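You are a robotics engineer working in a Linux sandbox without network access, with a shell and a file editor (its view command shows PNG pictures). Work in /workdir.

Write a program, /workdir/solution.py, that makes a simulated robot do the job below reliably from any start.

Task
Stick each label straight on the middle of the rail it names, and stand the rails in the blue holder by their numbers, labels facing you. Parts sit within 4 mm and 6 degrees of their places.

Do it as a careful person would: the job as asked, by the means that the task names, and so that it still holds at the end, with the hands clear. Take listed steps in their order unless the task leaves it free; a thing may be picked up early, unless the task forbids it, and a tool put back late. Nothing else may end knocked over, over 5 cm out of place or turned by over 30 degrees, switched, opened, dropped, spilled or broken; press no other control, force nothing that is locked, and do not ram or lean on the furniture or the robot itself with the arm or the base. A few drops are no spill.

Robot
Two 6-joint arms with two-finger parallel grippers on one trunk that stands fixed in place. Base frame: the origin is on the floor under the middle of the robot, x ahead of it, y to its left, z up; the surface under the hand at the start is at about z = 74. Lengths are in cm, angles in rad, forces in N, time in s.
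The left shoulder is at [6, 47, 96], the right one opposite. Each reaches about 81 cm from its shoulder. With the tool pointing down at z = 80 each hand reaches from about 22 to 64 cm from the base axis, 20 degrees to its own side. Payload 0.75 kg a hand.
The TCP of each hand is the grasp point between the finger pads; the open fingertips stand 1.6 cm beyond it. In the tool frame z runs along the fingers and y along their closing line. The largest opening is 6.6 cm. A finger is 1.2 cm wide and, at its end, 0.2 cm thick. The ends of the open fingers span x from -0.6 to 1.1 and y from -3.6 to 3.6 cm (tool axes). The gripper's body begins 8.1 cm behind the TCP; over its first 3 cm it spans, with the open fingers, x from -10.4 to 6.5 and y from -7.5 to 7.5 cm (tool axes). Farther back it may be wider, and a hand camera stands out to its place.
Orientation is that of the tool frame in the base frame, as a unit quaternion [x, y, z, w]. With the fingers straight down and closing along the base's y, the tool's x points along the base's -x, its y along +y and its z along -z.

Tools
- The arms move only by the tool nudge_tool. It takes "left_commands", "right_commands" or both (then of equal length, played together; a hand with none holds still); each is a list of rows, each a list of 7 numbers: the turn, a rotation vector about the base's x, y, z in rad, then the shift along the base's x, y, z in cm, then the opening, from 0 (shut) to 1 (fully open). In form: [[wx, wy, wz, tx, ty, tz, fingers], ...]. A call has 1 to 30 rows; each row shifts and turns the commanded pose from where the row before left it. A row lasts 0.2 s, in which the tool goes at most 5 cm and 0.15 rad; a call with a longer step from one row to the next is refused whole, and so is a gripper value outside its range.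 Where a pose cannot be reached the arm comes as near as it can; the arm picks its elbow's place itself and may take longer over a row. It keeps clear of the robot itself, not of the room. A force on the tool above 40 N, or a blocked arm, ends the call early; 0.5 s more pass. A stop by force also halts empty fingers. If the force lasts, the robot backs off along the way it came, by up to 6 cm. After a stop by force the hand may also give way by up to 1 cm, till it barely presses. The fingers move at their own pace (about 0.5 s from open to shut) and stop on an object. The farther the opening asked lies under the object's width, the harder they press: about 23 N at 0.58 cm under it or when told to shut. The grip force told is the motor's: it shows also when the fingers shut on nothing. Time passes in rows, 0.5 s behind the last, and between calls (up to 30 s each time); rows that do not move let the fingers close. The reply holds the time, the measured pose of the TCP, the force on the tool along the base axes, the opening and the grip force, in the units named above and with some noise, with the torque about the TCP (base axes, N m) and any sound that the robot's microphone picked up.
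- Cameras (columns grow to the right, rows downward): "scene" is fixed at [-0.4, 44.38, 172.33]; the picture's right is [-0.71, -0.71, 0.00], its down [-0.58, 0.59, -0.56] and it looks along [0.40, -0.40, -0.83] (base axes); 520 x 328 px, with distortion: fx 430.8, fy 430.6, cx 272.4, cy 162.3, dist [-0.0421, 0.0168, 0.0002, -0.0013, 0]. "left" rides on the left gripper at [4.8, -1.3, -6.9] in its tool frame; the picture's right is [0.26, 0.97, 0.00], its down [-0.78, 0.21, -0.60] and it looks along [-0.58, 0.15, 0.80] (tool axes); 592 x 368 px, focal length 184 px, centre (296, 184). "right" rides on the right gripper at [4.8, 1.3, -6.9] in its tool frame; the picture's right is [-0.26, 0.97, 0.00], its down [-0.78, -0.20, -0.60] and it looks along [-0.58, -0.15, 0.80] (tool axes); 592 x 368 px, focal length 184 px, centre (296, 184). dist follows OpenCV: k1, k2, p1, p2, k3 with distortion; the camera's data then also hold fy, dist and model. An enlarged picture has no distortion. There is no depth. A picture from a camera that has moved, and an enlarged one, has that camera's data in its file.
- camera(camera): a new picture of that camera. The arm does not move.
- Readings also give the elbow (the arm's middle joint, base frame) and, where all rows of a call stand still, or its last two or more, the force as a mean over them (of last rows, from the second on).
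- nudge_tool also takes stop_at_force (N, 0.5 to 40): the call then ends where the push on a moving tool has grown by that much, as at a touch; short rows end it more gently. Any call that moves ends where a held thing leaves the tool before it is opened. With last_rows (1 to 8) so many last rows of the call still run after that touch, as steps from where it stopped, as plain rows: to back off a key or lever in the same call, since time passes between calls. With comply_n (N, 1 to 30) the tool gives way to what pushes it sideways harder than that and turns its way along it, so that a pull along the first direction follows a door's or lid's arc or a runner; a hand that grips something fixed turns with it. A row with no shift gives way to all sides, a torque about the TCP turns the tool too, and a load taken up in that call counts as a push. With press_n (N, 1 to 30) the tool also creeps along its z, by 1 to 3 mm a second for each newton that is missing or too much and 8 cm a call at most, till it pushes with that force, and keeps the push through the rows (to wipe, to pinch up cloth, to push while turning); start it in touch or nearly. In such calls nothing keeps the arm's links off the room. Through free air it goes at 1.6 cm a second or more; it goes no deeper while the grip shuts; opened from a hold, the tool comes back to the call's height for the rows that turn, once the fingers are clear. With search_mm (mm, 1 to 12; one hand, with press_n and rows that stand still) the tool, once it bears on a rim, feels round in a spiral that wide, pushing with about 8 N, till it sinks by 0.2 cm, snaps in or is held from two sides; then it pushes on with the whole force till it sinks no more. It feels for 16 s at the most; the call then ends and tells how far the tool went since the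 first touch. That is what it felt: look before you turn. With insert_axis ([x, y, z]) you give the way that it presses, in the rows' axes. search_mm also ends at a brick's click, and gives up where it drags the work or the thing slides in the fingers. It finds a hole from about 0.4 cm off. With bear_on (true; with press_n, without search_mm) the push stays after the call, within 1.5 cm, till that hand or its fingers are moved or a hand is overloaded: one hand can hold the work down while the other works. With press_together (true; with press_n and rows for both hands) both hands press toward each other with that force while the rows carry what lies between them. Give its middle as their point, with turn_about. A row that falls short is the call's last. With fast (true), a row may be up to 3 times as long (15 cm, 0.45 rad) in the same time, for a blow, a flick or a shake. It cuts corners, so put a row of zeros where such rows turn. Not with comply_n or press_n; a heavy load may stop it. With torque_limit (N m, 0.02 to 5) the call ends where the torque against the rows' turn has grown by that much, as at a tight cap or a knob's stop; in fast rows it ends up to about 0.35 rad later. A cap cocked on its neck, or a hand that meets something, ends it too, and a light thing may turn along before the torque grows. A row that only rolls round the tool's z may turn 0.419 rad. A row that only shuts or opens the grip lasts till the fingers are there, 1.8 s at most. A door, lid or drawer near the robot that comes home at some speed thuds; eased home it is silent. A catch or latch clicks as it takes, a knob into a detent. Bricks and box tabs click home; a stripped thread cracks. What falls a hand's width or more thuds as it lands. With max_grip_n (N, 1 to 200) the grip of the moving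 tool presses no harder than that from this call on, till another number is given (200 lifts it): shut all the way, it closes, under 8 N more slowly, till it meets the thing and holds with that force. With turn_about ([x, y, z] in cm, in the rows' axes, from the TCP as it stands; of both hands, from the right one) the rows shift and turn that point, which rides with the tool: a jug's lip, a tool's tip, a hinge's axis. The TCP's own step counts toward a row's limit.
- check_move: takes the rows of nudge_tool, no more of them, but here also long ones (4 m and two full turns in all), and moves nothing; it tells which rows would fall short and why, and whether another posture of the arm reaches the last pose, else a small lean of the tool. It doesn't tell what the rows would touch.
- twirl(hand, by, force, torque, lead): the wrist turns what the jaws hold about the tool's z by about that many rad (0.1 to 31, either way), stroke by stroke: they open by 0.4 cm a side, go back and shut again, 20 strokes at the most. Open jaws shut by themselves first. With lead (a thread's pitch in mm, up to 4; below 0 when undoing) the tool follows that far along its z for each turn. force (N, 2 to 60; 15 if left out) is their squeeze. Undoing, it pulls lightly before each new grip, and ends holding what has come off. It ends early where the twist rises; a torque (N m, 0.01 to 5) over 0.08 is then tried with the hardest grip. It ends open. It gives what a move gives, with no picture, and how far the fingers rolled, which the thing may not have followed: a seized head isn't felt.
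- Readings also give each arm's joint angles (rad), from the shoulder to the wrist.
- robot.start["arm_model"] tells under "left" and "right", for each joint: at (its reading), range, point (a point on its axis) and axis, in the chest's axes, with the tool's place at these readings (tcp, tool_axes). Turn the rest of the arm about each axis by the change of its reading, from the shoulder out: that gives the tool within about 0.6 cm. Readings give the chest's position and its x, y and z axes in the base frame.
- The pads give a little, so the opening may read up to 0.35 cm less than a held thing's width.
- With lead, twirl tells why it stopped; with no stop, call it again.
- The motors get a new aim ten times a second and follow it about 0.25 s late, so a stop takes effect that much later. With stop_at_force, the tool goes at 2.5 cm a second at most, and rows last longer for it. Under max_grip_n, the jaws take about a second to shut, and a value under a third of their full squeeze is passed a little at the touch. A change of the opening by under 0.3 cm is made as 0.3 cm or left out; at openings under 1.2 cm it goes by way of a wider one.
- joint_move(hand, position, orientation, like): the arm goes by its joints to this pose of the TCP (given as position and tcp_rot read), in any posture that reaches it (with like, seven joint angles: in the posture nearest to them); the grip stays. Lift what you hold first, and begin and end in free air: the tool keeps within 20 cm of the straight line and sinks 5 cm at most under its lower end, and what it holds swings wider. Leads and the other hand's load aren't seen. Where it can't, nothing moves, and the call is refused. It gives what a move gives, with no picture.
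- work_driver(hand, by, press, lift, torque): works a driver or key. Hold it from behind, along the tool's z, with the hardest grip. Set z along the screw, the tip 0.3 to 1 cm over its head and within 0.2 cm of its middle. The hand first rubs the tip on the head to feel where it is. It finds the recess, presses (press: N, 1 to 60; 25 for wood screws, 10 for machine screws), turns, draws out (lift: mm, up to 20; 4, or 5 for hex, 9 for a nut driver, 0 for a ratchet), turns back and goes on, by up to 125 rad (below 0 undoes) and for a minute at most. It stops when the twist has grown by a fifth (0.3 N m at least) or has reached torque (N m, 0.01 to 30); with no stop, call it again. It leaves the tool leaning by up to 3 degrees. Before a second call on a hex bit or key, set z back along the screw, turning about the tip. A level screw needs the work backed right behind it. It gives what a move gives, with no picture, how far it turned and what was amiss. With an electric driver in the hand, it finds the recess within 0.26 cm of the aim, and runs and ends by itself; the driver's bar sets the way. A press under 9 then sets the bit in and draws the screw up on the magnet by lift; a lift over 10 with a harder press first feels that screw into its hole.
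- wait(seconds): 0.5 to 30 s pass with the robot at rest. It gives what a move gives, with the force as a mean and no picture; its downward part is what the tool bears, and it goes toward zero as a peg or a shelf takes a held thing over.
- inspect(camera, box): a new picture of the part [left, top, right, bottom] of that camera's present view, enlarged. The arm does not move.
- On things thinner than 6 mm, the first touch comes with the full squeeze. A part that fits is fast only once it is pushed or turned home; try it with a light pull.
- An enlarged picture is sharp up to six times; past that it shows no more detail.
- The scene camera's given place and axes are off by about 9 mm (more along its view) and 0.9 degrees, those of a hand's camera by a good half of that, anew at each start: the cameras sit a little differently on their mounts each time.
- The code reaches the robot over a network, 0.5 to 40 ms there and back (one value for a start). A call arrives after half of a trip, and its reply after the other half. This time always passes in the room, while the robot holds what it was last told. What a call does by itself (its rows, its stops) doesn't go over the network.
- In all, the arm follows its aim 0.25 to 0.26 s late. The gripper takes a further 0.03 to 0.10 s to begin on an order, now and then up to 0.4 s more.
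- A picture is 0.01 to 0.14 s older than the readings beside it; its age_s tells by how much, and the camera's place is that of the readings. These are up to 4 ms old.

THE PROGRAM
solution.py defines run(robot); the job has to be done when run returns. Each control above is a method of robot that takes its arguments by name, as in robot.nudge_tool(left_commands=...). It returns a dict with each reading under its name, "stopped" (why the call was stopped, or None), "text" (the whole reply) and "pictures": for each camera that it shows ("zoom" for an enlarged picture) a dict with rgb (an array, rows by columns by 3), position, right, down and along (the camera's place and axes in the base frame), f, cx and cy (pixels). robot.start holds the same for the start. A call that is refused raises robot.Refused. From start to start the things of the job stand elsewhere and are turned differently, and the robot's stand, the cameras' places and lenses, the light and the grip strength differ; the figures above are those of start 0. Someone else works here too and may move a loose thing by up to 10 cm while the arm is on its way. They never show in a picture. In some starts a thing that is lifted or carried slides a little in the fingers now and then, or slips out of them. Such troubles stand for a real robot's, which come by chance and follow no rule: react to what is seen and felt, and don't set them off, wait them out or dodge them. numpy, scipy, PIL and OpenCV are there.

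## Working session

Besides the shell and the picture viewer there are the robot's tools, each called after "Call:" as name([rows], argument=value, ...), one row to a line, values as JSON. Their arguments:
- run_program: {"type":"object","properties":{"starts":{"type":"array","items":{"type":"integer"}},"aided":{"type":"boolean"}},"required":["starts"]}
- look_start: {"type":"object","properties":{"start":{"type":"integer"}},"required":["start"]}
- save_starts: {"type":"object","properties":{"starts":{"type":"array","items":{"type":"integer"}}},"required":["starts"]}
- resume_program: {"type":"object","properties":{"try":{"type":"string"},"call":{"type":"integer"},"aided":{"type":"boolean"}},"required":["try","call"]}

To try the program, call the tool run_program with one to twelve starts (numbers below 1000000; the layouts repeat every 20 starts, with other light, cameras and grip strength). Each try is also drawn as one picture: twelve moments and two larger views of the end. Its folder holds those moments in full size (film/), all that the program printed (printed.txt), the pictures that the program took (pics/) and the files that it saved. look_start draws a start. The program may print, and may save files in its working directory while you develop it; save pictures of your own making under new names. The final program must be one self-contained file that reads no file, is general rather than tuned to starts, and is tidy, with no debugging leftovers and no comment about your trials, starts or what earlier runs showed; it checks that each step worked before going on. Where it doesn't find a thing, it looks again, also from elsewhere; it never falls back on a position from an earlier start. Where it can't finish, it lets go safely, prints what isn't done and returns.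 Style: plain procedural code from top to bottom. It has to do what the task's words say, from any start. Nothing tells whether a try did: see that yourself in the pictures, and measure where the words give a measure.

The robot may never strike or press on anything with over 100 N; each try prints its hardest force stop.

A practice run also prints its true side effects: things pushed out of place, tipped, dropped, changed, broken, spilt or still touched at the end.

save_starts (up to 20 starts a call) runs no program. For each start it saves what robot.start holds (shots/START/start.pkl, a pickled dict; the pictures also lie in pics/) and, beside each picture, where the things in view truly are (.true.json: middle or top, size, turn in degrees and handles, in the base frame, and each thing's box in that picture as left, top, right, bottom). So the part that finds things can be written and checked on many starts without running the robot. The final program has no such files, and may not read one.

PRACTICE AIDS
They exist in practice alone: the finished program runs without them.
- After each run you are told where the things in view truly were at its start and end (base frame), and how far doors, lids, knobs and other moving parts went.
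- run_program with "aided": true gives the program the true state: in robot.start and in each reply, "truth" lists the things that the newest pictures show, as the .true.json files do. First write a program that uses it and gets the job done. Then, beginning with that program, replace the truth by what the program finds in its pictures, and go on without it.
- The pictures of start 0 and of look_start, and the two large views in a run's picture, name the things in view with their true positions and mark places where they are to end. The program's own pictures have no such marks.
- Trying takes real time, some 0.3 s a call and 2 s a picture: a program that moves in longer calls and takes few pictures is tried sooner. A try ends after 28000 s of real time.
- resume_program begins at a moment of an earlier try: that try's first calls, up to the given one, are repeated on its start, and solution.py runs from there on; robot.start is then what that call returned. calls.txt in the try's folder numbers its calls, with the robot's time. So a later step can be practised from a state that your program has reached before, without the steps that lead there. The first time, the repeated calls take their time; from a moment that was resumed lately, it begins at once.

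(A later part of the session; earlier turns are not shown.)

View /workdir/runs/028_start20/film.png

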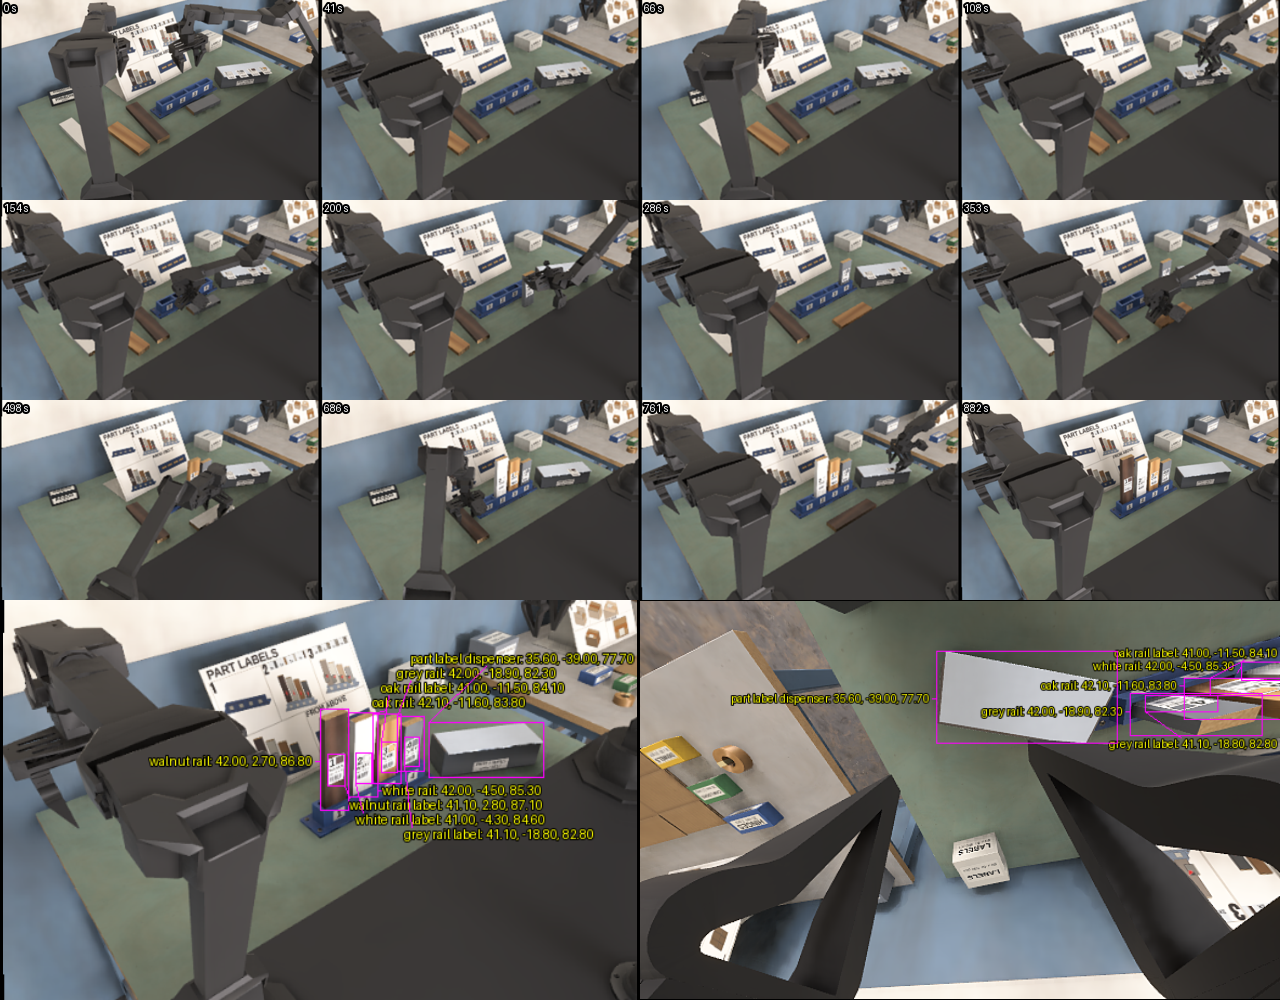

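```bash
cd /workdir && for n in 21 22 23; do echo == $n; grep -v "slip\|True \[\|] h \|dab\|check\| end \|pull\|LABEL" runs/028_start$n/log.txt | cut -c1-130 | tail -n +2 | head -62; done
```

```text
== 21
[90s #21] carry grey right [ 28. -24.]
[112s #24] shut [ 26.17 -27.16  76.62] [2.1, 3.0, 3.8] gap 5.43 33.1  
[132s #28] pick grey 70
[162s #31] print 0.04515631
[182s #34] aim [-0.04  0.15] 0.0
[186s #35] rail not seen
[210s #39]    TRUE label on rail [-0.  -0.2  0.9] -1.0 0 [75.8, 75.9] rail [28.0, -23.9, 74.9] -179.0
[223s #41] shut [ 28.29 -30.18  76.73] [0.0, 0.9, 6.4] gap 5.43 32.6  
[226s #41] SETBACK the grey rail is not in the fingers
[226s #41]   truth [[29.7, -23.3, 74.9], -162.0, 0]
[242s #44] shut [ 31.7  -29.22  76.74] [-5.9, -1.8, 4.6] gap 5.43 33.0  
[258s #52] [-0.133  0.023 -0.042 -0.     0.003 -0.001]
[260s #52] carry oak right [ 28. -24.]
[282s #54] shut [32.57  8.67 76.61] [-5.4, -13.8, 3.0] gap 5.43 33.1  
[292s #57] pick oak 65
[348s #60] print 0.25926402
[348s #60] SETBACK the oak label stayed on the dispenser
[348s #60]   truth [[28.0, -23.9, 74.9], 180.0, 0]
[350s #60] pick oak 65
[399s #63] print 0.26588464
[399s #63] SETBACK the oak label stayed on the dispenser
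[399s #63]   truth [[28.0, -23.9, 74.9], 180.0, 0]
[399s #63] pick oak 65
[449s #66] print 0.25895652
[449s #66] SETBACK the oak label stayed on the dispenser
[449s #66]   truth [[28.0, -23.9, 74.9], 180.0, 0]
[450s #66] carry white left [34.  6.]
[474s #68] shut [42.18 23.47 76.66] [-2.4, 2.1, 2.4] gap 5.43 32.9  
[491s #71] carry white right [ 46. -51.]
[512s #73] shut [34.27  5.94 76.71] [0.4, 2.5, -0.2] gap 5.43 32.7  
[528s #74] SETBACK the right arm was stopped on its way
[528s #74]   truth [[43.5, -32.8, 92.5], 180.0, 47]
[539s #76] SETBACK no way to handle the white rail where it lies
[539s #76]   truth [[52.2, -31.5, 74.9], -175.0, 0]
[544s #76] SETBACK no way to handle the white rail where it lies
[544s #76]   truth [[52.2, -31.5, 74.9], -175.0, 0]
[548s #76] carry walnut left [28.  3.]
[576s #78] shut [36.7  -3.26 76.65] [9.4, -15.2, -0.3] gap 5.43 32.9  
[587s #81] pick walnut 70
[641s #84] print 0.44226518
[641s #84] SETBACK the walnut label stayed on the dispenser
[641s #84]   truth [[28.2, 2.7, 74.9], 0.0, 0]
[642s #84] pick walnut 70
[687s #87] print 0.44500017
[687s #87] SETBACK the walnut label stayed on the dispenser
[687s #87]   truth [[28.2, 2.7, 74.9], 0.0, 0]
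[688s #87] pick walnut 70
[733s #90] print 0.44374585
[733s #90] SETBACK the walnut label stayed on the dispenser
[733s #90]   truth [[28.2, 2.7, 74.9], 0.0, 0]
[734s #90] pick oak 65
[785s #93] print 0.4577789
[785s #93] SETBACK the oak label stayed on the dispenser
[785s #93]   truth [[28.0, -23.9, 74.9], 180.0, 0]
[786s #93] pick oak 65
[834s #96] print 0.26179567
[834s #96] SETBACK the oak label stayed on the dispenser
[834s #96]   truth [[28.0, -23.9, 74.9], 180.0, 0]
[835s #96] pick oak 65
[885s #99] print 0.27099884
[885s #99] SETBACK the oak label stayed on the dispenser
[885s #99]   truth [[28.0, -23.9, 74.9], 180.0, 0]
== 22
[91s #21] carry grey right [ 32. -24.]
[109s #23] shut [ 28.19 -24.2   76.43] [-0.4, -0.2, 3.7] gap 5.42 33.2  
[111s #23] SETBACK the grey rail is not in the fingers
[111s #23]   truth [[28.8, -24.3, 74.9], -93.0, 0]
[117s #24] carry grey right [ 32. -24.]
[131s #26] shut [ 26.94 -24.36  76.34] [-2.3, -2.0, 2.4] gap 5.42 33.2  
[139s #29] pick grey 65
[159s #32] print 0.030722558
[190s #37] aim [ 0.09 -0.22] 1.1
[219s #42]    TRUE label on rail [0.  0.3 0.9] -360.0 0 [75.8, 75.9] rail [33.2, -23.4, 74.9] 180.0
[233s #44] shut [ 32.2  -29.44  76.5 ] [-3.3, -0.8, 2.8] gap 5.44 32.9  
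[255s #52] [-0.015 -0.043 -0.004 -0.008  0.004  0.001]
[257s #52] carry oak right [ 32. -24.]
[277s #54] shut [35.77  8.19 76.64] [4.8, 11.3, -3.2] gap 5.42 33.5  
[288s #57] pick oak 65
[314s #60] print 0.009249583
[340s #64] aim [ 0.06 -0.33] 2.3
[370s #69]    TRUE label on rail [ 0.11 -0.3   0.9 ] -358.0 1 [75.8, 75.9] rail [33.3, -24.3, 74.9] 179.0
[382s #71] shut [ 32.64 -31.73  76.61] [2.3, 0.7, 1.2] gap 5.42 33.0  
[385s #71] SETBACK the oak rail is not in the fingers
[385s #71]   truth [[33.8, -24.1, 74.9], -176.0, 0]
[400s #74] shut [ 33.8  -31.6   76.58] [-4.2, -1.3, 1.5] gap 5.42 33.2  
[419s #82] [ 0.044 -0.01   0.027 -0.002  0.005  0.007]
[421s #82] carry white left [ 28. -21.]
[449s #84] shut [46.13 18.7  76.12] [-5.4, 4.2, 1.5] gap 5.44 32.8  
[451s #84] SETBACK the white rail is not in the fingers
[451s #84]   truth [[43.3, 21.1, 74.9], -124.0, 0]
[455s #85] carry white left [ 28. -21.]
[471s #87] shut [45.82 18.94 76.37] [-3.4, 3.2, 0.4] gap 5.44 33.3  
[474s #88] SETBACK the left arm was stopped on its way
[474s #88]   truth [[39.5, 10.9, 74.9], -103.0, 0]
[489s #89] carry white left [ 30. -21.]
[529s #93] shut [34.4  11.84 76.48] [-0.6, 4.5, 1.0] gap 5.44 32.9  
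[544s #97] pick white 70
[574s #100] print 0.050528094
[602s #105] aim [ 0.13 -0.26] 0.7
[630s #110]    TRUE label on rail [0.1 0.7 0.9] 1.0 0 [75.8, 75.9] rail [31.2, -21.0, 74.9] -180.0
[652s #113] shut [ 30.41 -29.98  76.44] [-0.1, -0.3, 3.9] gap 5.44 32.7  
[674s #121] [ 0.015 -0.116 -0.008 -0.005 -0.001 -0.001]
[675s #121] carry walnut right [ 32. -24.]
[693s #123] shut [39.91 -0.53 76.43] [6.3, 7.5, 6.8] gap 5.44 32.6  
[712s #124] SETBACK the walnut rail is not in the fingers
[712s #124]   truth [[33.8, -7.7, 79.6], 99.0, 19]
[719s #125] carry walnut right [ 32. -24.]
[759s #129] shut [31.95 -7.94 76.47] [5.2, 7.8, 0.3] gap 5.44 33.2  
[772s #132] pick walnut 65
[801s #135] print 0.024289647
[832s #140] aim [ 0.18 -0.39] 0.9
[861s #145]    TRUE label on rail [0.1 0.3 0.9] -179.0 0 [75.8, 75.9] rail [32.4, -23.9, 74.9] 0.0
[882s #148] shut [ 31.74 -34.34  76.61] [-1.1, -0.2, 0.3] gap 5.44 33.4  
[907s #156] [-0.077  3.13  -0.143 -0.001 -0.005 -0.032]
== 23
[91s #21] carry grey right [ 36. -21.]
[108s #23] shut [ 36.46 -16.88  76.57] [0.8, 1.6, 7.0] gap 5.42 33.0  
[122s #26] pick grey 70
[140s #29] print 0.04152917
[154s #32] rail not seen
[154s #32] SETBACK can't see the grey label in the fingers
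[154s #32]   truth [[35.9, -20.9, 74.9], -75.0, 0]
[163s #35] rail not seen
[163s #35] SETBACK can't see the grey label in the fingers
[163s #35]   truth [[35.9, -20.9, 74.9], -75.0, 0]
[179s #39] rail not seen
[179s #39] SETBACK can't see the grey label in the fingers
[179s #39]   truth [[35.9, -20.9, 74.9], -75.0, 0]
[190s #42] rail not seen
[190s #42] SETBACK can't see the grey label in the fingers
[190s #42]   truth [[35.9, -20.9, 74.9], -75.0, 0]
[203s #46] rail not seen
[203s #46] SETBACK can't see the grey label in the fingers
[203s #46]   truth [[35.9, -20.9, 74.9], -75.0, 0]
[220s #50] rail not seen
[220s #50] SETBACK can't see the grey label in the fingers
[220s #50]   truth [[35.9, -20.9, 74.9], -75.0, 0]
[221s #50] carry oak left [34. -9.]
[271s #54] shut [38.48  8.55 76.63] [7.9, -7.6, 0.6] gap 5.43 32.8  
[289s #57] pick oak 65
[317s #60] print 0.02660168
[338s #66] aim [ 0.15 -0.7 ] -5.6
[394s #76] SETBACK the oak is not where it was
[394s #76]   truth [[33.9, -8.7, 74.9], 74.0, 0]
[412s #78] shut [ 41.31 -10.83  76.55] [7.1, 4.2, 5.9] gap 5.43 32.9  
[416s #79] held rail not measured
[422s #80] held rail not measured
[426s #81] held rail not measured
[427s #82] held rail not measured
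[429s #83] held rail not measured
[430s #84] held rail not measured
[432s #85] held rail not measured
[433s #86] held rail not measured
[433s #86] [-0.174 -0.044 -0.142  0.004  0.    -0.005]
[437s #86] carry white left [36. -9.]
[460s #88] shut [51.25 17.29 76.55] [-1.6, 1.6, 1.8] gap 5.43 33.0  
[470s #91] pick white 70
[499s #94] print 0.2568129
[499s #94] SETBACK the white label stayed on the dispenser
[499s #94]   truth [[35.9, -8.9, 74.9], -105.0, 0]
[500s #94] pick white 70
[519s #97] print 0.25035292
[519s #97] SETBACK the white label stayed on the dispenser
[519s #97]   truth [[35.9, -8.9, 74.9], -105.0, 0]
[520s #97] pick white 70
[538s #100] print 0.25618133
[538s #100] SETBACK the white label stayed on the dispenser
[538s #100]   truth [[35.9, -8.9, 74.9], -105.0, 0]
[539s #100] carry walnut right [ 28. -54.]
[564s #102] SETBACK the walnut is not where it was
[564s #102]   truth [[49.8, -1.6, 74.9], -97.0, 0]
[567s #102] carry walnut right [ 28. -54.]
[585s #104] shut [47.74 -1.43 76.79] [-0.2, 0.0, -0.2] gap 5.43 32.8  
[598s #107] pick walnut 65
[624s #110] print 0.039995052
[639s #115] aim [ 0.42 -0.52] -3.9
[669s #120]    TRUE label on rail [0.1 0.2 0.9] 0.0 0 [75.8, 75.9] rail [28.3, -53.9, 74.9] 0.0
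```

```bash
cd /workdir && ls && wc -l src/*.py && cat mk.sh && cat exp.py && cat src/a_base.py
```

```text
__pycache__
an1.py
an10.py
an11.py
an12.py
an13.py
an14.py
an15.py
an16.py
an17.py
an18.py
an19.py
an2.py
an20.py
an21.py
an3.py
an4.py
an5.py
an6.py
an7.py
an8.py
an9.py
cal17.pkl
exp.py
fing.pkl
fitfk.py
last.sh
lib0.py
mk.sh
obs.pkl
off.py
pics
runs
shots
solution.py
src
src_old
start0
tools_montage.py
v
vis0.py
  293 src/a_base.py
  187 src/b_see.py
  258 src/c_things.py
  136 src/d_room.py
   55 src/dev.py
  161 src/e_survey.py
  164 src/f_plan.py
   98 src/g_rails.py
  126 src/h_labels.py
   96 src/i_job.py
 1574 total
cd /workdir; cat src/[a-z]_*.py src/dev.py exp.py > solution.py; python3 -m py_compile solution.py
job=run
def run(robot):
    try: job(robot)
    finally: dump()
"""Label the four rails and stand them in the blue holder.

Lengths are in cm and poses are 4 x 4 matrices in the base frame.  The arms' readings are off by
some degrees, so one Kalman filter learns each arm's joint offsets and camera mount together with
the places of the things, from the edges that the hand cameras see.
"""
from itertools import islice, permutations, product

import cv2
import numpy as np

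S = {}          # the robot, its last readings and all that has been learnt so far
HANDS = ("left", "right")


class Trouble(Exception):
    """A step did not work."""


# ---------------------------------------------------------------- geometry

inv = np.linalg.inv
norm = np.linalg.norm
rad = np.radians


def unit(v):
    return np.array(v, float) / norm(v)


def wrap(angle):
    return (angle + np.pi) % (2 * np.pi) - np.pi


def turn(vector):
    return cv2.Rodrigues(np.array(vector, float))[0]


def turn_vector(R):
    v = np.array([R[2, 1] - R[1, 2], R[0, 2] - R[2, 0], R[1, 0] - R[0, 1]]) / 2
    sine, cosine = norm(v), (np.trace(R) - 1) / 2
    if cosine < -0.99:
        return cv2.Rodrigues(R)[0].ravel()
    return v * (np.arctan2(sine, cosine) / sine if sine > 1e-9 else 1)


def frame(R=np.eye(3), p=(0, 0, 0)):
    T = np.eye(4)
    T[:3, :3], T[:3, 3] = R, p
    return T


def shift(x=0, y=0, z=0):
    return frame(p=(x, y, z))


def about_x(a):
    c, s = np.cos(a), np.sin(a)
    return np.array([[1, 0, 0, 0], [0, c, -s, 0], [0, s, c, 0], [0, 0, 0, 1.0]])


def about_y(a):
    c, s = np.cos(a), np.sin(a)
    return np.array([[c, 0, s, 0], [0, 1, 0, 0], [-s, 0, c, 0], [0, 0, 0, 1.0]])


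def about_z(a):
    c, s = np.cos(a), np.sin(a)
    return np.array([[c, -s, 0, 0], [s, c, 0, 0], [0, 0, 1, 0], [0, 0, 0, 1.0]])


def apply(T, points):
    return np.asarray(points, float) @ T[:3, :3].T + T[:3, 3]


def small_move(d):
    return frame(turn(d[3:]), d[:3])


def difference(A, B):
    """The shift and turn, in the axes of A, that lead from A to B."""
    D = inv(A) @ B
    return np.r_[D[:3, 3], turn_vector(D[:3, :3])]


def between(A, B, share):
    return A @ small_move(difference(A, B) * share)


def pointing(heading, pitch, roll=0):
    """Fingers along a heading, pitched below the level; at roll 0 the camera is underneath."""
    return about_z(heading) @ about_y(np.pi / 2 + pitch) @ about_z(roll)


def yaw_of(v):
    return np.arctan2(v[1], v[0])


# ---------------------------------------------------------------- the arms

SHOULDER = {"left": np.array([6.0, 47.0, 96.0]), "right": np.array([6.0, -47.0, 96.0])}
UPPER_ARM, ELBOW_BEND, FOREARM, HAND = 30.585, 0.19595, 30.0, 19.97
JOINT_RANGE = np.array([[-3.05, -1.81, 0.04, -3.05, -1.83, -3.05], [3.05, 1.22, 3.1, 3.05, 2.19, 3.05]])
FRICTION_LAG = np.array([0.0025, 0.011, 0.0075, 0.004, 0.006, 0.003])
FULL_GAP = 6.6
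TIP = np.array([0.36, 0.0, 1.5])       # middle of the shut fingertips in the tool frame


def forward(hand, q):
    a, b = q[1] + ELBOW_BEND, q[1] + q[2]
    wrist = shift(UPPER_ARM * np.sin(a) + FOREARM * np.sin(b), 0, UPPER_ARM * np.cos(a) + FOREARM * np.cos(b))
    return (shift(*SHOULDER[hand]) @ about_z(q[0]) @ wrist @ about_y(b) @ about_z(q[3])
            @ about_y(q[4]) @ about_z(q[5]) @ shift(z=HAND))


def inverse(hand, T):
    """Joint angles with the elbow up and the wrist bent down; None where the arm is too short."""
    wrist = T[:3, 3] - HAND * T[:3, 2] - SHOULDER[hand]
    d = norm(wrist)
    if not 2 < d < UPPER_ARM + FOREARM - 0.01:
        return None
    waist, lean = yaw_of(wrist), np.arccos(wrist[2] / d)
    a = lean - np.arccos((UPPER_ARM ** 2 + d * d - FOREARM ** 2) / (2 * UPPER_ARM * d))
    b = lean + np.arccos((FOREARM ** 2 + d * d - UPPER_ARM ** 2) / (2 * FOREARM * d))
    M = (about_z(waist) @ about_y(b)).T[:3, :3] @ T[:3, :3]
    return np.array([waist, a - ELBOW_BEND, b - a + ELBOW_BEND, np.arctan2(M[1, 2], M[0, 2]),
                     np.arccos(np.clip(M[2, 2], -1, 1)), np.arctan2(M[2, 1], -M[2, 0])])


def joints(hand):
    q = np.array(S["reading"][hand + "_joint angles"])[[0, 1, 3, 4, 5, 6]]
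    return q * [-1, 1, 1, -1, 1, -1] if hand == "left" else q


def gap(hand):
    return S["reading"][hand + "_finger_gap"]


def joint_errors(hand, q, x=None):
    """True minus read joint angles: fixed offsets, and a sag that grows with the reach."""
    e = value(hand, x)
    a, b = np.sin(q[1] + ELBOW_BEND), np.sin(q[1] + q[2])
    return e[:6] + [0, e[6] * (a + b - 1.2), e[7] * (b - 0.9), 0, 0, 0]


def tool_pose(hand):
    q = joints(hand)
    return forward(hand, q + joint_errors(hand, q))


def joints_for(hand, T):
    """What the joints have to read for the tool to be truly at T; None if out of reach."""
    q = inverse(hand, T)
    if q is None:
        return None
    q = q - joint_errors(hand, q)
    return q if (q > JOINT_RANGE[0]).all() and (q < JOINT_RANGE[1]).all() else None


# ---------------------------------------------------------------- the filter

def add_unknown(name, mean, spread):
    """Enter an unknown in the filter, or forget what was known of it."""
    if name not in S["index"]:
        n = len(S["x"])
        S["index"][name] = slice(n, n + len(mean))
        S["x"], S["P"] = np.pad(S["x"], (0, len(mean))), np.pad(S["P"], (0, len(mean)))
    i = S["index"][name]
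    S["x"][i] = mean
    S["P"][i, :] = S["P"][:, i] = 0
    S["P"][i, i] = np.diag(np.square(spread))


def value(name, x=None):
    return (S["x"] if x is None else x)[S["index"][name]]


def sensitivity(pose_of, names, x):
    """The pose that the state x stands for, and how it changes with the named unknowns."""
    T, H = pose_of(x), np.zeros((6, len(x)))
    for name in names:
        for k in range(S["index"][name].start, S["index"][name].stop):
            nudged = x.copy()
            nudged[k] += 1e-4
            H[:, k] = difference(T, pose_of(nudged)) / 1e-4
    return T, H


def learn(pose_of, names, seen, noise):
    """An iterated Kalman update from a seen pose; one too far from the expected is left out."""
    x = S["x"]
    for _ in range(3):
        expected, H = sensitivity(pose_of, names, x)
        residual = difference(expected, seen) + H @ (x - S["x"])
        weight = inv(H @ S["P"] @ H.T + noise)
        gain = S["P"] @ H.T @ weight
        x = S["x"] + gain @ residual
    if not residual @ weight @ residual < 45:
        return False
    P = S["P"] - gain @ H @ S["P"]
    S["x"], S["P"] = x, (P + P.T) / 2
    return True


# ---------------------------------------------------------------- moving

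def play(hand, rows, **options):
    for k in range(0, len(rows), 30):
        part = [[float(v) for v in row] for row in rows[k:k + 30]]
        S["reading"] = S["robot"].nudge_tool(**{hand + "_commands": part}, **options)
        if S["reading"]["stopped"]:
            return False
    return True


def rows_along(hand, path, step=4.5):
    """Rows that follow a path of joint angles."""
    rows = []
    for q0, q1 in zip(path, path[1:]):
        for n in range(1, 200):
            poses = [forward(hand, q0 + (q1 - q0) * k / n) for k in range(n + 1)]
            part = np.array([np.r_[turn_vector(B[:3, :3] @ A[:3, :3].T), B[:3, 3] - A[:3, 3], S["grip"][hand]]
                             for A, B in zip(poses, poses[1:])])
            if (norm(part[:, :3], axis=1).max() < 0.14 and norm(part[:, 3:6], axis=1).max() < step
                    and np.abs(q1 - q0).max() / n < 0.2):
                break
        rows += list(part)
    return rows


def with_opening(hand, rows, opening):
    """The same move, with the fingers going to a new opening on the way."""
    change = opening / FULL_GAP - S["grip"][hand]
    stages = max(1, int(abs(change) * FULL_GAP / 0.4))
    parts = -(-stages // len(rows))
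    rows = np.repeat(np.array(rows) / parts, parts, axis=0)
    rows[:, 6] = S["grip"][hand] + change * np.ceil(np.arange(1, len(rows) + 1) * stages / len(rows)) / stages
    rows[:, 6], S["grip"][hand] = np.clip(rows[:, 6], 0, 1), opening / FULL_GAP
    return rows


def follow(hand, path, step=4.5, opening=None, touching=False):
    """Lead the joints along a path; each one's command runs ahead by what friction holds back.
    What they fall short beyond that is made up for in the next move, unless the tool is touching."""
    start, lag, before = joints(hand), S["lag"][hand], S["lead"][hand]
    commands, last = [start + before], start
    for q in path:
        moves = np.abs(q - last) > 0.0016
        lead = 0.85 * lag * np.sign(q - last) * moves
        last = np.where(moves, q, last)
        commands.append(last + lead)
    rows = rows_along(hand, commands, step)
    done = play(hand, rows if opening is None else with_opening(hand, rows, opening))
    short = commands[-1] - joints(hand)
    S["lead"][hand] = np.zeros(6) if not done else short if touching else np.clip(short, -lag, lag)
    return done


def settle(hand, q, within=0.1, tries=8):
    """Each move ends a little off by chance: try again till the tool is near enough."""
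    for k in range(tries):
        d = difference(forward(hand, joints(hand)), forward(hand, q))
        if norm(d[:3]) < within * (1 + k / tries) and norm(d[3:]) < 0.01 + within / 15:
            break
        follow(hand, [q])


def line(hand, poses, step=3.0):
    """Joint path on which the tool goes straight from pose to pose; None if it can't."""
    path = []
    for A, B in zip(poses, poses[1:]):
        d = difference(A, B)
        n = int(max(norm(d[:3]) / step, norm(d[3:]) / 0.12)) + 1
        path += [joints_for(hand, between(A, B, k / n)) for k in range(1, n + 1)]
    if any(q is None for q in path) or (len(path) > 1 and np.abs(np.diff(path, axis=0)).max() > 1):
        return None
    return path


def slide(hand, *poses, step=3.0, within=0.1, **options):
    """Go in straight lines through the poses, and settle on the last unless within is None."""
    path = line(hand, [tool_pose(hand), *poses], step)
    if path is None:
        raise Trouble(f"the {hand} arm can't reach")
    done = follow(hand, path, **options)
    if done and within:
        settle(hand, path[-1], within)
    return done


def set_grip(hand, opening, **options):
    S["grip"][hand] = opening / FULL_GAP
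    play(hand, [[0] * 6 + [S["grip"][hand]]], **options)
```

```bash
cd /workdir && cat src/b_see.py src/c_things.py
```

```text
# ---------------------------------------------------------------- edges in pictures

FINGER_EDGES = [((0.83, 0.16, 1.6), (1.67, 1.9, -2.5), 20), ((0.85, 0.01, 1.5), (-0.124, 0, 1.47), 8),
                ((-0.124, 0, 1.47), (-1.718, 0.434, -2.995), 20)]
FINGER_HULLS = [[(0.85, 0, 1.55), (0.83, 0.16, 1.6), (-0.15, 0, 1.5), (1.67, 1.9, -2.5), (1.65, 0.4, -2.5),
                 (-3.05, 0.8, -6.7), (-3.05, 3, -6.7), (2.05, 2.8, -4.5)],
                [(1.65, 0.4, -2.5), (1.75, 2.4, -2.7), (2.65, 0.5, -3.6), (2.65, 2.4, -3.6), (2.95, 0.6, -4.4),
                 (2.95, 2.5, -4.4), (2.75, 0.7, -6), (2.75, 2.7, -6), (-1.25, 0.7, -6.7), (-1.25, 3, -6.7)]]


def camera_frame(picture):
    U, _, V = np.linalg.svd(np.stack([picture["right"], picture["down"], picture["along"]], 1))
    return frame(U @ V, picture["position"])


def look(hand, box=None):
    """A picture of the hand's camera, or an enlarged part of its view."""
    if box is None:
        picture = S["robot"].camera(camera=hand)["pictures"][hand]
    else:
        picture = S["robot"].inspect(camera=hand, box=[int(v) for v in box])["pictures"]["zoom"]
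    q = joints(hand)
    view = dict(picture, hand=hand, q=q, gap=gap(hand),
                read=camera_frame(picture) @ inv(S["mount"][hand]) @ inv(forward(hand, q)),
                light=cv2.GaussianBlur(picture["rgb"].astype(np.float32), (0, 0), 0.7) + 12)
    view["hidden"] = finger_mask(view)
    log_view(view)  # DEV
    return view


def mount(hand, x=None):
    e = value(hand + " camera", x)
    return S["mount"][hand] @ small_move(e)


def camera_pose(view, x=None):
    hand, q = view["hand"], view["q"]
    return view["read"] @ forward(hand, q + joint_errors(hand, q, x)) @ mount(hand, x)


def pixels(view, points):
    """Where points given in the camera's axes appear."""
    depth = np.maximum(points[..., 2:], 0.5)
    return view["f"] * points[..., :2] / depth + [view["cx"] - 0.5, view["cy"] - 0.5]


def sample(image, uv, outside=None):
    uv = uv.astype(np.float32)
    border = cv2.BORDER_REPLICATE if outside is None else cv2.BORDER_CONSTANT
    return cv2.remap(image, uv[..., 0], uv[..., 1], cv2.INTER_LINEAR, borderMode=border, borderValue=outside or 0)


def on_finger(points, side, opening):
    return (np.array(points, float) + [0, opening / 2, 0]) * [1, side, 1]


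def cover(view, mask, points, grow=0):
    """Paint the outline of points given in the camera's axes into a mask."""
    hull = cv2.convexHull(np.clip(pixels(view, points), -20000, 20000).astype(np.int32))
    cv2.fillConvexPoly(mask, hull, 1)
    if grow:
        cv2.polylines(mask, [hull], True, 1, int(2 * grow * view["f"] / 184) + 1)


def finger_mask(view):
    mask = np.zeros(view["rgb"].shape[:2], np.uint8)
    for side in (1, -1):
        for hull in FINGER_HULLS:
            cover(view, mask, apply(inv(mount(view["hand"])), on_finger(hull, side, view["gap"])), 2.5)
    return mask


def edge(a, b, inside, sign, count):
    """Points on an edge; each row: place, direction, way to the inside, +1 / -1 / 0 for a
    brighter / darker / unknown inside."""
    a, b = np.array(a, float), np.array(b, float)
    along = unit(b - a)
    inward = unit(inside - a - ((inside - a) @ along) * along)
    return np.array([np.r_[a + (b - a) * (k + 0.5) / count, along, inward, sign] for k in range(count)])


def outline(corners, sign, spacing=0.25, sides=(0, 1, 2, 3)):
    C = np.array(corners, float)
    return np.vstack([edge(C[k], C[(k + 1) % 4], C.mean(0), sign, max(2, int(norm(C[k] - C[(k + 1) % 4]) / spacing)))
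                      for k in sides])


def rectangle(x0, x1, y0, y1, z=0):
    return [(x0, y0, z), (x1, y0, z), (x1, y1, z), (x0, y1, z)]


def moved(model, T):
    return np.c_[apply(T, model[:, :3]), model[:, 3:6] @ T[:3, :3].T, model[:, 6:9] @ T[:3, :3].T, model[:, 9]]


def find_edges(view, model, T, radius, hidden):
    """The strongest edge across each model point: its place, normal, weight, and if it's in sight."""
    points = apply(T, model[:, :3])
    uv = pixels(view, points)
    along = pixels(view, apply(T, model[:, :3] + 0.01 * model[:, 3:6])) - uv
    along /= norm(along, axis=1)[:, None] + 1e-9
    normal = np.c_[-along[:, 1], along[:, 0]]
    inward = pixels(view, apply(T, model[:, :3] + 0.01 * model[:, 6:9])) - uv
    normal *= np.where((inward * normal).sum(1) < 0, -1, 1)[:, None]
    s = np.arange(-radius - 1, radius + 1.01, 0.5)
    across = uv[:, None] + s[None, :, None] * normal[:, None]
    profile = sum(sample(view["light"], across + k * along[:, None]) for k in (-1.5, 0, 1.5)) / 3
    slope, s = (profile[:, 4:] - profile[:, :-4]) / profile.mean(1, keepdims=True), s[2:-2]
    strength = np.where(model[:, 9:] * slope.mean(2) < 0, 0, np.sqrt((slope ** 2).mean(2)))
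    low, mid, high = strength[:, :-2], strength[:, 1:-1], strength[:, 2:]
    peaks = np.sqrt(mid) * (mid >= np.maximum(low, high)) * (1 - 0.4 * (s[1:-1] / radius) ** 2)
    best = (np.arange(len(model)), peaks.argmax(1))
    low, mid, high = low[best], mid[best], high[best]
    offset = s[1:-1][best[1]] + 0.25 * np.clip((low - high) / np.minimum(low - 2 * mid + high, -1e-6), -1, 1)
    found = uv + offset[:, None] * normal
    size = np.array(view["rgb"].shape[1::-1])
    seen = (uv > 2).all(1) & (uv < size - 3).all(1) & (points[:, 2] > 1)
    if hidden is not None:
        seen &= sample(hidden, np.stack([uv, found], 1)).max(1) == 0
    return found, normal, seen * (peaks[best] > 0) * np.clip((mid - 0.025) / 0.08, 0, 1), seen


def fit_edges(view, model, expected, spread, radii, hidden, start=None):
    """The pose, in the camera's axes, that lays the model on the picture's edges.  spread is the
    covariance of the expected pose."""
    T, stiffness = (expected if start is None else start), inv(spread)
    for radius in radii:
        found, normal, weight, seen = find_edges(view, model, T, radius, hidden)
        for share in (0.6, 0.4, 0.3, 0.25):
            points = apply(T, model[:, :3])
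            error = ((pixels(view, points) - found) * normal).sum(1)
            depth = np.maximum(points[:, 2:], 0.5)
            slope = (np.c_[normal, -(normal * points[:, :2]).sum(1) / depth[:, 0]] * view["f"] / depth) @ T[:3, :3]
            J = np.c_[slope, np.cross(model[:, :3], slope)]
            scale = max(0.7, radius * share)
            w = weight / (1 + (error / scale) ** 2) ** 2 / (4 * scale ** 2)
            information = J.T @ (J * w[:, None])
            T = T @ small_move(-np.linalg.solve(information + stiffness,
                                                J.T @ (w * error) + stiffness @ difference(expected, T)))
    good = (weight > 0.2) & (np.abs(error) < 1.2)
    return dict(pose=T, information=information, good=good, seen=seen, count=good.sum(),
                share=good.sum() / max(seen.sum(), 1))


def search_edges(view, model, expected, spread, hidden):
    """Like fit_edges, but from several first guesses where the expected pose is vague."""
    points = model[::7, :3]
    uv = pixels(view, apply(expected, points))
    inside = (uv > 0).all(1) & (uv < view["rgb"].shape[1::-1]).all(1)
    root, chance = np.linalg.cholesky(spread), np.random.default_rng(0)
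    guesses = [expected @ small_move(root @ chance.normal(size=6)) for _ in range(24)]
    blur = np.mean([norm(pixels(view, apply(T, points)) - uv, axis=1)[inside].mean() for T in guesses]
                   ) if inside.any() else 0
    radii = [r for r in (12, 8, 5) if r < 2.5 * blur + 3] + [3, 2, 2]
    best = fit_edges(view, model, expected, 4 * spread, radii, hidden)
    for T in guesses[:int(np.clip(2 * blur - 6, 0, 24))]:
        if best["share"] > 0.85 and best["count"] > 40:
            break
        best = max(best, fit_edges(view, model, expected, 4 * spread, radii, hidden, T), key=lambda f: f["count"])
    return best


def measure(view, model, pose_of, names, hidden, slack=(0.05, 0.003), least=(30, 0.55), accept=None):
    """Find a model near where the filter expects it in the picture, and learn from that."""
    if len(model) < least[0]:
        return False
    expected, H = sensitivity(pose_of, names, S["x"])
    floor = np.diag(np.repeat(slack, 3) ** 2)
    fit = search_edges(view, model, expected, H @ S["P"] @ H.T + 4 * floor, hidden)
    fit["noise"] = inv(fit["information"] + np.diag([0.01] * 3 + [1] * 3)) + floor
    ok = (fit["count"] >= least[0] and fit["share"] >= least[1] and (accept is None or accept(fit))
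          and learn(pose_of, names, fit["pose"], fit["noise"]))
    note(view, model, fit, names, ok)  # DEV
    return ok


def fingers_model(opening):
    return np.vstack([edge(*on_finger([a, b, (0.15, 0.6, -0.6)], side, opening), -1, count)[1:-1]
                      for side in (1, -1) for a, b, count in FINGER_EDGES])


def measure_fingers(view):
    hand = view["hand"]
    return measure(view, fingers_model(view["gap"]), lambda x: inv(mount(hand, x)), [hand + " camera"],
                   None, (0.015, 0.002), (50, 0.6))


# ---------------------------------------------------------------- the things

RAIL_LENGTH = {"grey": 15.0, "oak": 18.0, "white": 21.0, "walnut": 24.0}
RAIL_WIDTH, RAIL_THICKNESS = 5.5, 1.8
LABEL_PITCH, DISPENSER_HEIGHT = 6.0, 7.55
POCKET_PITCH, HOLDER_HEIGHT, POCKET_FLOOR = 7.17, 4.8, 0.8
SWATCH = (-0.07, 1.75, 1.07, 2.78)
LABEL_MODEL = np.vstack([outline(rectangle(-2, 2, -3, 3), 1), outline(rectangle(*SWATCH), -1)])
ON_FACE = shift(z=RAIL_THICKNESS / 2)
PLATFORM = (shift(-15, 0, 80.5), np.array([33.0, 60.0, 3.0]))       # the robot's own


def place(name, x=None):
    """Frame of a thing on the table: x to its right, y along it or away from its front."""
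    px, py, yaw = value(name, x)
    height = DISPENSER_HEIGHT if name == "dispenser" else 0 if name == "holder" else RAIL_THICKNESS / 2
    return shift(px, py, value("table", x)[0] + height) @ about_z(yaw)


def set_place(name, T, spread=(0.3, 0.3, 0.02)):
    add_unknown(name, [T[0, 3], T[1, 3], yaw_of(T[:2, 0])], spread)
    S["where"][name] = "table"


def label_slot(k):
    return shift((k - 1.5) * LABEL_PITCH)


def pocket(number, x=None):
    return place("holder", x) @ shift((number - 2.5) * POCKET_PITCH, 0, POCKET_FLOOR)


def standing(name, x=None):
    """Frame of a rail that stands in its pocket with the label to the front."""
    return pocket(S["number"][name], x) @ shift(z=RAIL_LENGTH[name] / 2) @ about_x(np.pi / 2)


def in_hand(x=None):
    return S["grasp"] @ small_move(value("slip", x))


def pose(name):
    where = S["where"][name]
    return place(name) if where == "table" else standing(name) if where == "holder" else tool_pose(where) @ in_hand()


def shape(name):
    """The boxes that make up a thing: middle and half sizes."""
    if name == "holder":
        return [(shift(z=2.4), np.array([14.75, 2.0, 2.4])), (shift(z=0.4), np.array([17.2, 3.3, 0.4]))]
    if name == "dispenser":
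        return [(shift(0, 4.15, -3.8), np.array([12.5, 4.75, 3.75]))]
    return [(np.eye(4), np.array([RAIL_WIDTH, RAIL_LENGTH[name], RAIL_THICKNESS]) / 2)]


def boxes(but=()):
    return [PLATFORM] + [(pose(name) @ B, half) for name in S["where"] if name not in but for B, half in shape(name)]


def corners(half):
    return np.array([(a, b, c) for a in (1, -1) for b in (1, -1) for c in (1, -1)]) * half


def blocked(eye, points, obstacles, grow):
    """Which points are hidden from the eye by one of the boxes."""
    hit = np.zeros(points.shape[:-1], bool)
    for B, half in obstacles:
        start = apply(inv(B), eye)
        way = apply(inv(B), points) - start + 1e-9
        near, far = (-np.sign(way) * (half + grow) - start) / way, (np.sign(way) * (half + grow) - start) / way
        hit |= np.maximum(near.max(-1), 0) < np.minimum(far.min(-1), 1)
    return hit


def model_of(name):
    """All the edges of a thing."""
    if name == "dispenser":
        parts = [outline(rectangle(-11.95, 11.95, -0.6, 8.38), 1, 0.4, (1, 2, 3))]
        parts += [moved(LABEL_MODEL, label_slot(k)) for k in S["slots"]]
    elif name == "holder":
        parts = [outline(rectangle(-14.73, 14.73, -2, 2, HOLDER_HEIGHT), 0, 0.5, (1, 2, 3)),
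                 outline(rectangle(-17.2, 17.2, -3.3, 3.3, POCKET_FLOOR), 0, 0.8)]
        for k in range(4):
            middle = shift((k - 1.5) * POCKET_PITCH)
            parts += [moved(outline(rectangle(-3.11, 3.11, -1.21, 1.21, HOLDER_HEIGHT), -1, 0.35), middle),
                      moved(outline(rectangle(-1.53, 1.53, 1.12, 3.97, 2.0), 1), middle @ about_x(np.pi / 2))]
    else:
        ends = corners(shape(name)[0][1])
        parts = [edge(a, b, np.zeros(3), 0, int(norm(a - b) * (2.5 if a[1] != b[1] else 4)))[1:-1]
                 for a in ends for b in ends if (a != b).sum() == 1 and (a >= b).all()]
        if name in S["on rail"]:
            parts.append(moved(label_model(name), S["on rail"][name]))
    return np.vstack(parts)


def label_model(name):
    """A label's edges; on the white rail only the swatch stands out."""
    return outline(rectangle(*SWATCH), -1, 0.12) if name == "white" else LABEL_MODEL


def in_sight(view, name, T, model):
    """The part of a thing's model that nothing hides when the thing is at T."""
    eye, points = camera_pose(view)[:3, 3], apply(T, model[:, :3])
    own = [(T @ B, half) for B, half in shape(name)]
    return model[~blocked(eye, points, own, -0.04) & ~blocked(eye, points, boxes([name]), 0.15)]


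# ---------------------------------------------------------------- finding things by colour

# lightness, warmth and greenness (logarithms of colour ratios) less those of the table, and their spreads
COLOURS = {"table": ((-0.05, 0, 0), (0.4, 0.1, 0.03)), "walnut": ((-0.45, 0.25, -0.14), (0.25, 0.09, 0.04)),
           "white": ((0.62, 0, -0.095), (0.18, 0.12, 0.035)), "oak": ((0.06, 0.59, -0.055), (0.3, 0.12, 0.04)),
           "grey": ((-0.1, -0.045, -0.1), (0.22, 0.08, 0.03)), "holder": ((-0.3, -0.95, -0.17), (0.5, 0.22, 0.07))}
KINDS = list(COLOURS) + ["other", "unseen"]
CELL = 0.5
GRID = np.stack(np.meshgrid(np.arange(0, 90, CELL), np.arange(-90, 70, CELL)), -1)


def tones(light):
    r, g, b = np.moveaxis(np.log(light - 8), -1, 0)
    return np.stack([(r + g + b) / 3, r - b, g - (r + b) / 2], -1)


def kinds(view):
    """For each pixel, the index in KINDS of what it looks like."""
    if "kinds" not in view:
        c = tones(cv2.GaussianBlur(view["light"], (0, 0), 1))
        green = (c[..., 2] > 0.055) & (np.abs(c[..., 1] - 0.1) < 0.3) & (view["hidden"] == 0)
        if green.mean() > 0.04:
            S["table tones"][view["hand"]] = np.median(c[green], axis=0)
        c = c - S["table tones"][view["hand"]]
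        unlike = [norm((c - mean) / spread, axis=2) for mean, spread in COLOURS.values()]
        view["kinds"] = np.argmin(unlike + [np.full(green.shape, 2.7)], axis=0).astype(np.uint8)
        view["kinds"][view["hidden"] > 0] = KINDS.index("unseen")
    return view["kinds"]


def kinds_at(view, points):
    """The kinds that are seen at points given in the camera's axes."""
    uv = pixels(view, points).astype(np.float32)
    uv[points[..., 2] < 1] = -9
    return cv2.remap(kinds(view), uv[..., 0], uv[..., 1], cv2.INTER_NEAREST, borderValue=KINDS.index("unseen"))


def from_above(view, height, but):
    """The picture's kinds laid on a level plane over the table."""
    points = np.dstack([GRID, np.full(GRID.shape[:2], value("table")[0] + height)])
    C = camera_pose(view)
    plan = kinds_at(view, apply(inv(C), points))
    slanting = norm(points - C[:3, 3], axis=2) > 2.2 * (C[2, 3] - points[0, 0, 2])
    plan[slanting | blocked(C[:3, 3], points, boxes(but), 0)] = KINDS.index("unseen")
    return plan


def spot(view, name):
    """Where in the picture a patch of the thing's colour and size lies; None if nowhere."""
    if name == "holder":
        kind, height, inner, outer = "holder", 3.0, (14.5, 1.8), (19.0, 5.0)
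    elif name == "dispenser":
        kind, height, inner, outer = "white", DISPENSER_HEIGHT, (11.6, 4.2), (12.6, 5.1)
    else:
        half = shape(name)[0][1][:2]
        kind, height, inner, outer = name, RAIL_THICKNESS, half - 0.3, half + 0.7
    plan = from_above(view, height, [name])
    alike = (plan == KINDS.index(kind)).astype(np.float32)
    inside = 2 * alike - (plan != KINDS.index("unseen"))
    around = np.float32([{"table": 1, "oak": 0, "walnut": 0, "unseen": 0, kind: -2}.get(k, -1) for k in KINDS])[plan]
    if alike.sum() * CELL ** 2 < 1.5 * inner[0] * inner[1]:
        return None
    steps = np.arange(-44, 45) * CELL
    square, best = np.stack(np.meshgrid(steps, steps), -1), (1.0, None)
    for yaw in rad(np.arange(-180, 0, 4)):
        local = square @ about_z(yaw)[:2, :2]
        off = np.abs(local)
        body, ring = (off < inner).all(2), (off < np.add(outer, 1.5)).all(2) & (off > outer).any(2)
        if name == "dispenser":
            ring &= local[..., 1] > -inner[1]       # the labels stand out there
        elif name in S["on rail"]:
            body &= (off > (2.3, 3.3)).any(2)
        filled, framed = cv2.filter2D(inside, -1, body / body.sum()), cv2.filter2D(around, -1, ring / ring.sum())
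        score = (filled + framed) * (filled > 0.55) * (framed > 0.25)
        if score.max() > best[0]:
            best = score.max(), shift(*GRID.reshape(-1, 2)[score.argmax()]) @ about_z(yaw)
    if best[1] is None:
        return None
    return best[1] @ (shift(y=-3.7) if name == "dispenser" else np.eye(4))


def looks_like(view, name, T):
    """Whether the ends of a thing at T, in the camera's axes, would lie on pixels of its colour."""
    if name == "holder":
        kind, points = name, [(x, y, HOLDER_HEIGHT) for x in (11, 12, 13, 14) for y in (-1.6, 1.6)]
    elif name == "dispenser":
        kind, points = "white", [(x, y, 0) for x in (8, 9, 10, 11) for y in (4, 5, 6, 7.5)]
    else:
        kind, points = name, [(x, RAIL_LENGTH[name] / 2 - y, 0.9) for x in (-2, 0, 2) for y in (0.6, 1.4, 2.2, 3.5)]
    points = apply(T, np.r_[points, np.multiply(points, (1, -1, 1) if name in RAIL_LENGTH else (-1, 1, 1))])
    C = camera_pose(view)
    seen = kinds_at(view, points[None])[0][~blocked(C[:3, 3], apply(C, points), boxes([name]), 0.3)]
    return (seen == KINDS.index(kind)).sum() >= 0.75 * (seen != KINDS.index("unseen")).sum()


def refine(view, name, fits=None):
    """Measure a thing near its known place; given a list, only put the fit in there."""
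    def accept(fit):
        alike = looks_like(view, name, fit["pose"])
        if alike and fits is not None:
            fits.append(fit)
        return alike and fits is None

    hand, way = view["hand"], camera_pose(view)[:3, 3] - place(name)[:3, 3]
    return way[2] > 0.45 * norm(way) and measure(
        view, in_sight(view, name, place(name), model_of(name)), lambda x: inv(camera_pose(view, x)) @ place(name, x),
        [hand, hand + " camera", name, "table"], view["hidden"], least=(60, 0.62), accept=accept)


def discover(view, name):
    """Look for a thing anywhere in the picture; if it isn't where it was, forget its old place."""
    guess, hand, fits = spot(view, name), view["hand"], []
    if guess is None:
        return False
    known = S["where"].get(name) == "table"
    if known and name in RAIL_LENGTH and guess[:2, 0] @ place(name)[:2, 0] < 0:
        guess = guess @ about_z(np.pi)
    before = S["x"].copy(), S["P"].copy(), dict(S["index"]), dict(S["where"])
    for half_turn in (0, np.pi) if name in S["on rail"] else (0,):
        set_place(name, guess @ about_z(half_turn), (0.7, 0.7, 0.04))
        refine(view, name, fits)
    S["x"], S["P"], S["index"], S["where"] = before
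    fit = max(fits, key=lambda f: f["count"], default=None)
    if fit is None or fit["share"] < 0.7:
        return False
    finding = (lambda x: inv(camera_pose(view, x)) @ place(name, x), [hand, hand + " camera", name, "table"],
               fit["pose"], fit["noise"])
    if not (known and learn(*finding)):
        set_place(name, camera_pose(view) @ fit["pose"], (5, 5, 0.3))
        learn(*finding)
    return True


def find(view, name):
    return (S["where"].get(name) == "table" and refine(view, name)) or discover(view, name)


def begin(robot):
    S.clear()
    S.update({"robot": robot, "reading": robot.start, "x": np.zeros(0), "P": np.zeros((0, 0)), "slots": [0, 1, 2, 3],
              "label in hand": None, "lost": set(), "to clutter": np.where(GRID[..., 0] < 50, 50 - GRID[..., 0], 0)})
    S.update({key: {} for key in ("index", "grip", "lag", "lead", "mount", "where", "on rail", "table tones")})
    add_unknown("table", [74.0], [0.15])
    for hand in HANDS:
        S["grip"][hand], S["lag"][hand], S["lead"][hand] = 1.0, FRICTION_LAG.copy(), np.zeros(6)
        S["mount"][hand] = inv(forward(hand, joints(hand))) @ camera_frame(robot.start["pictures"][hand])
        S["table tones"][hand] = np.array([4.7, 0.1, 0.1])
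        add_unknown(hand, np.zeros(8), [0.008, 0.012, 0.012, 0.03, 0.025, 0.05, 0.004, 0.006])
        add_unknown(hand + " camera", np.zeros(6), [0.3, 0.3, 0.7, 0.008, 0.008, 0.008])
```

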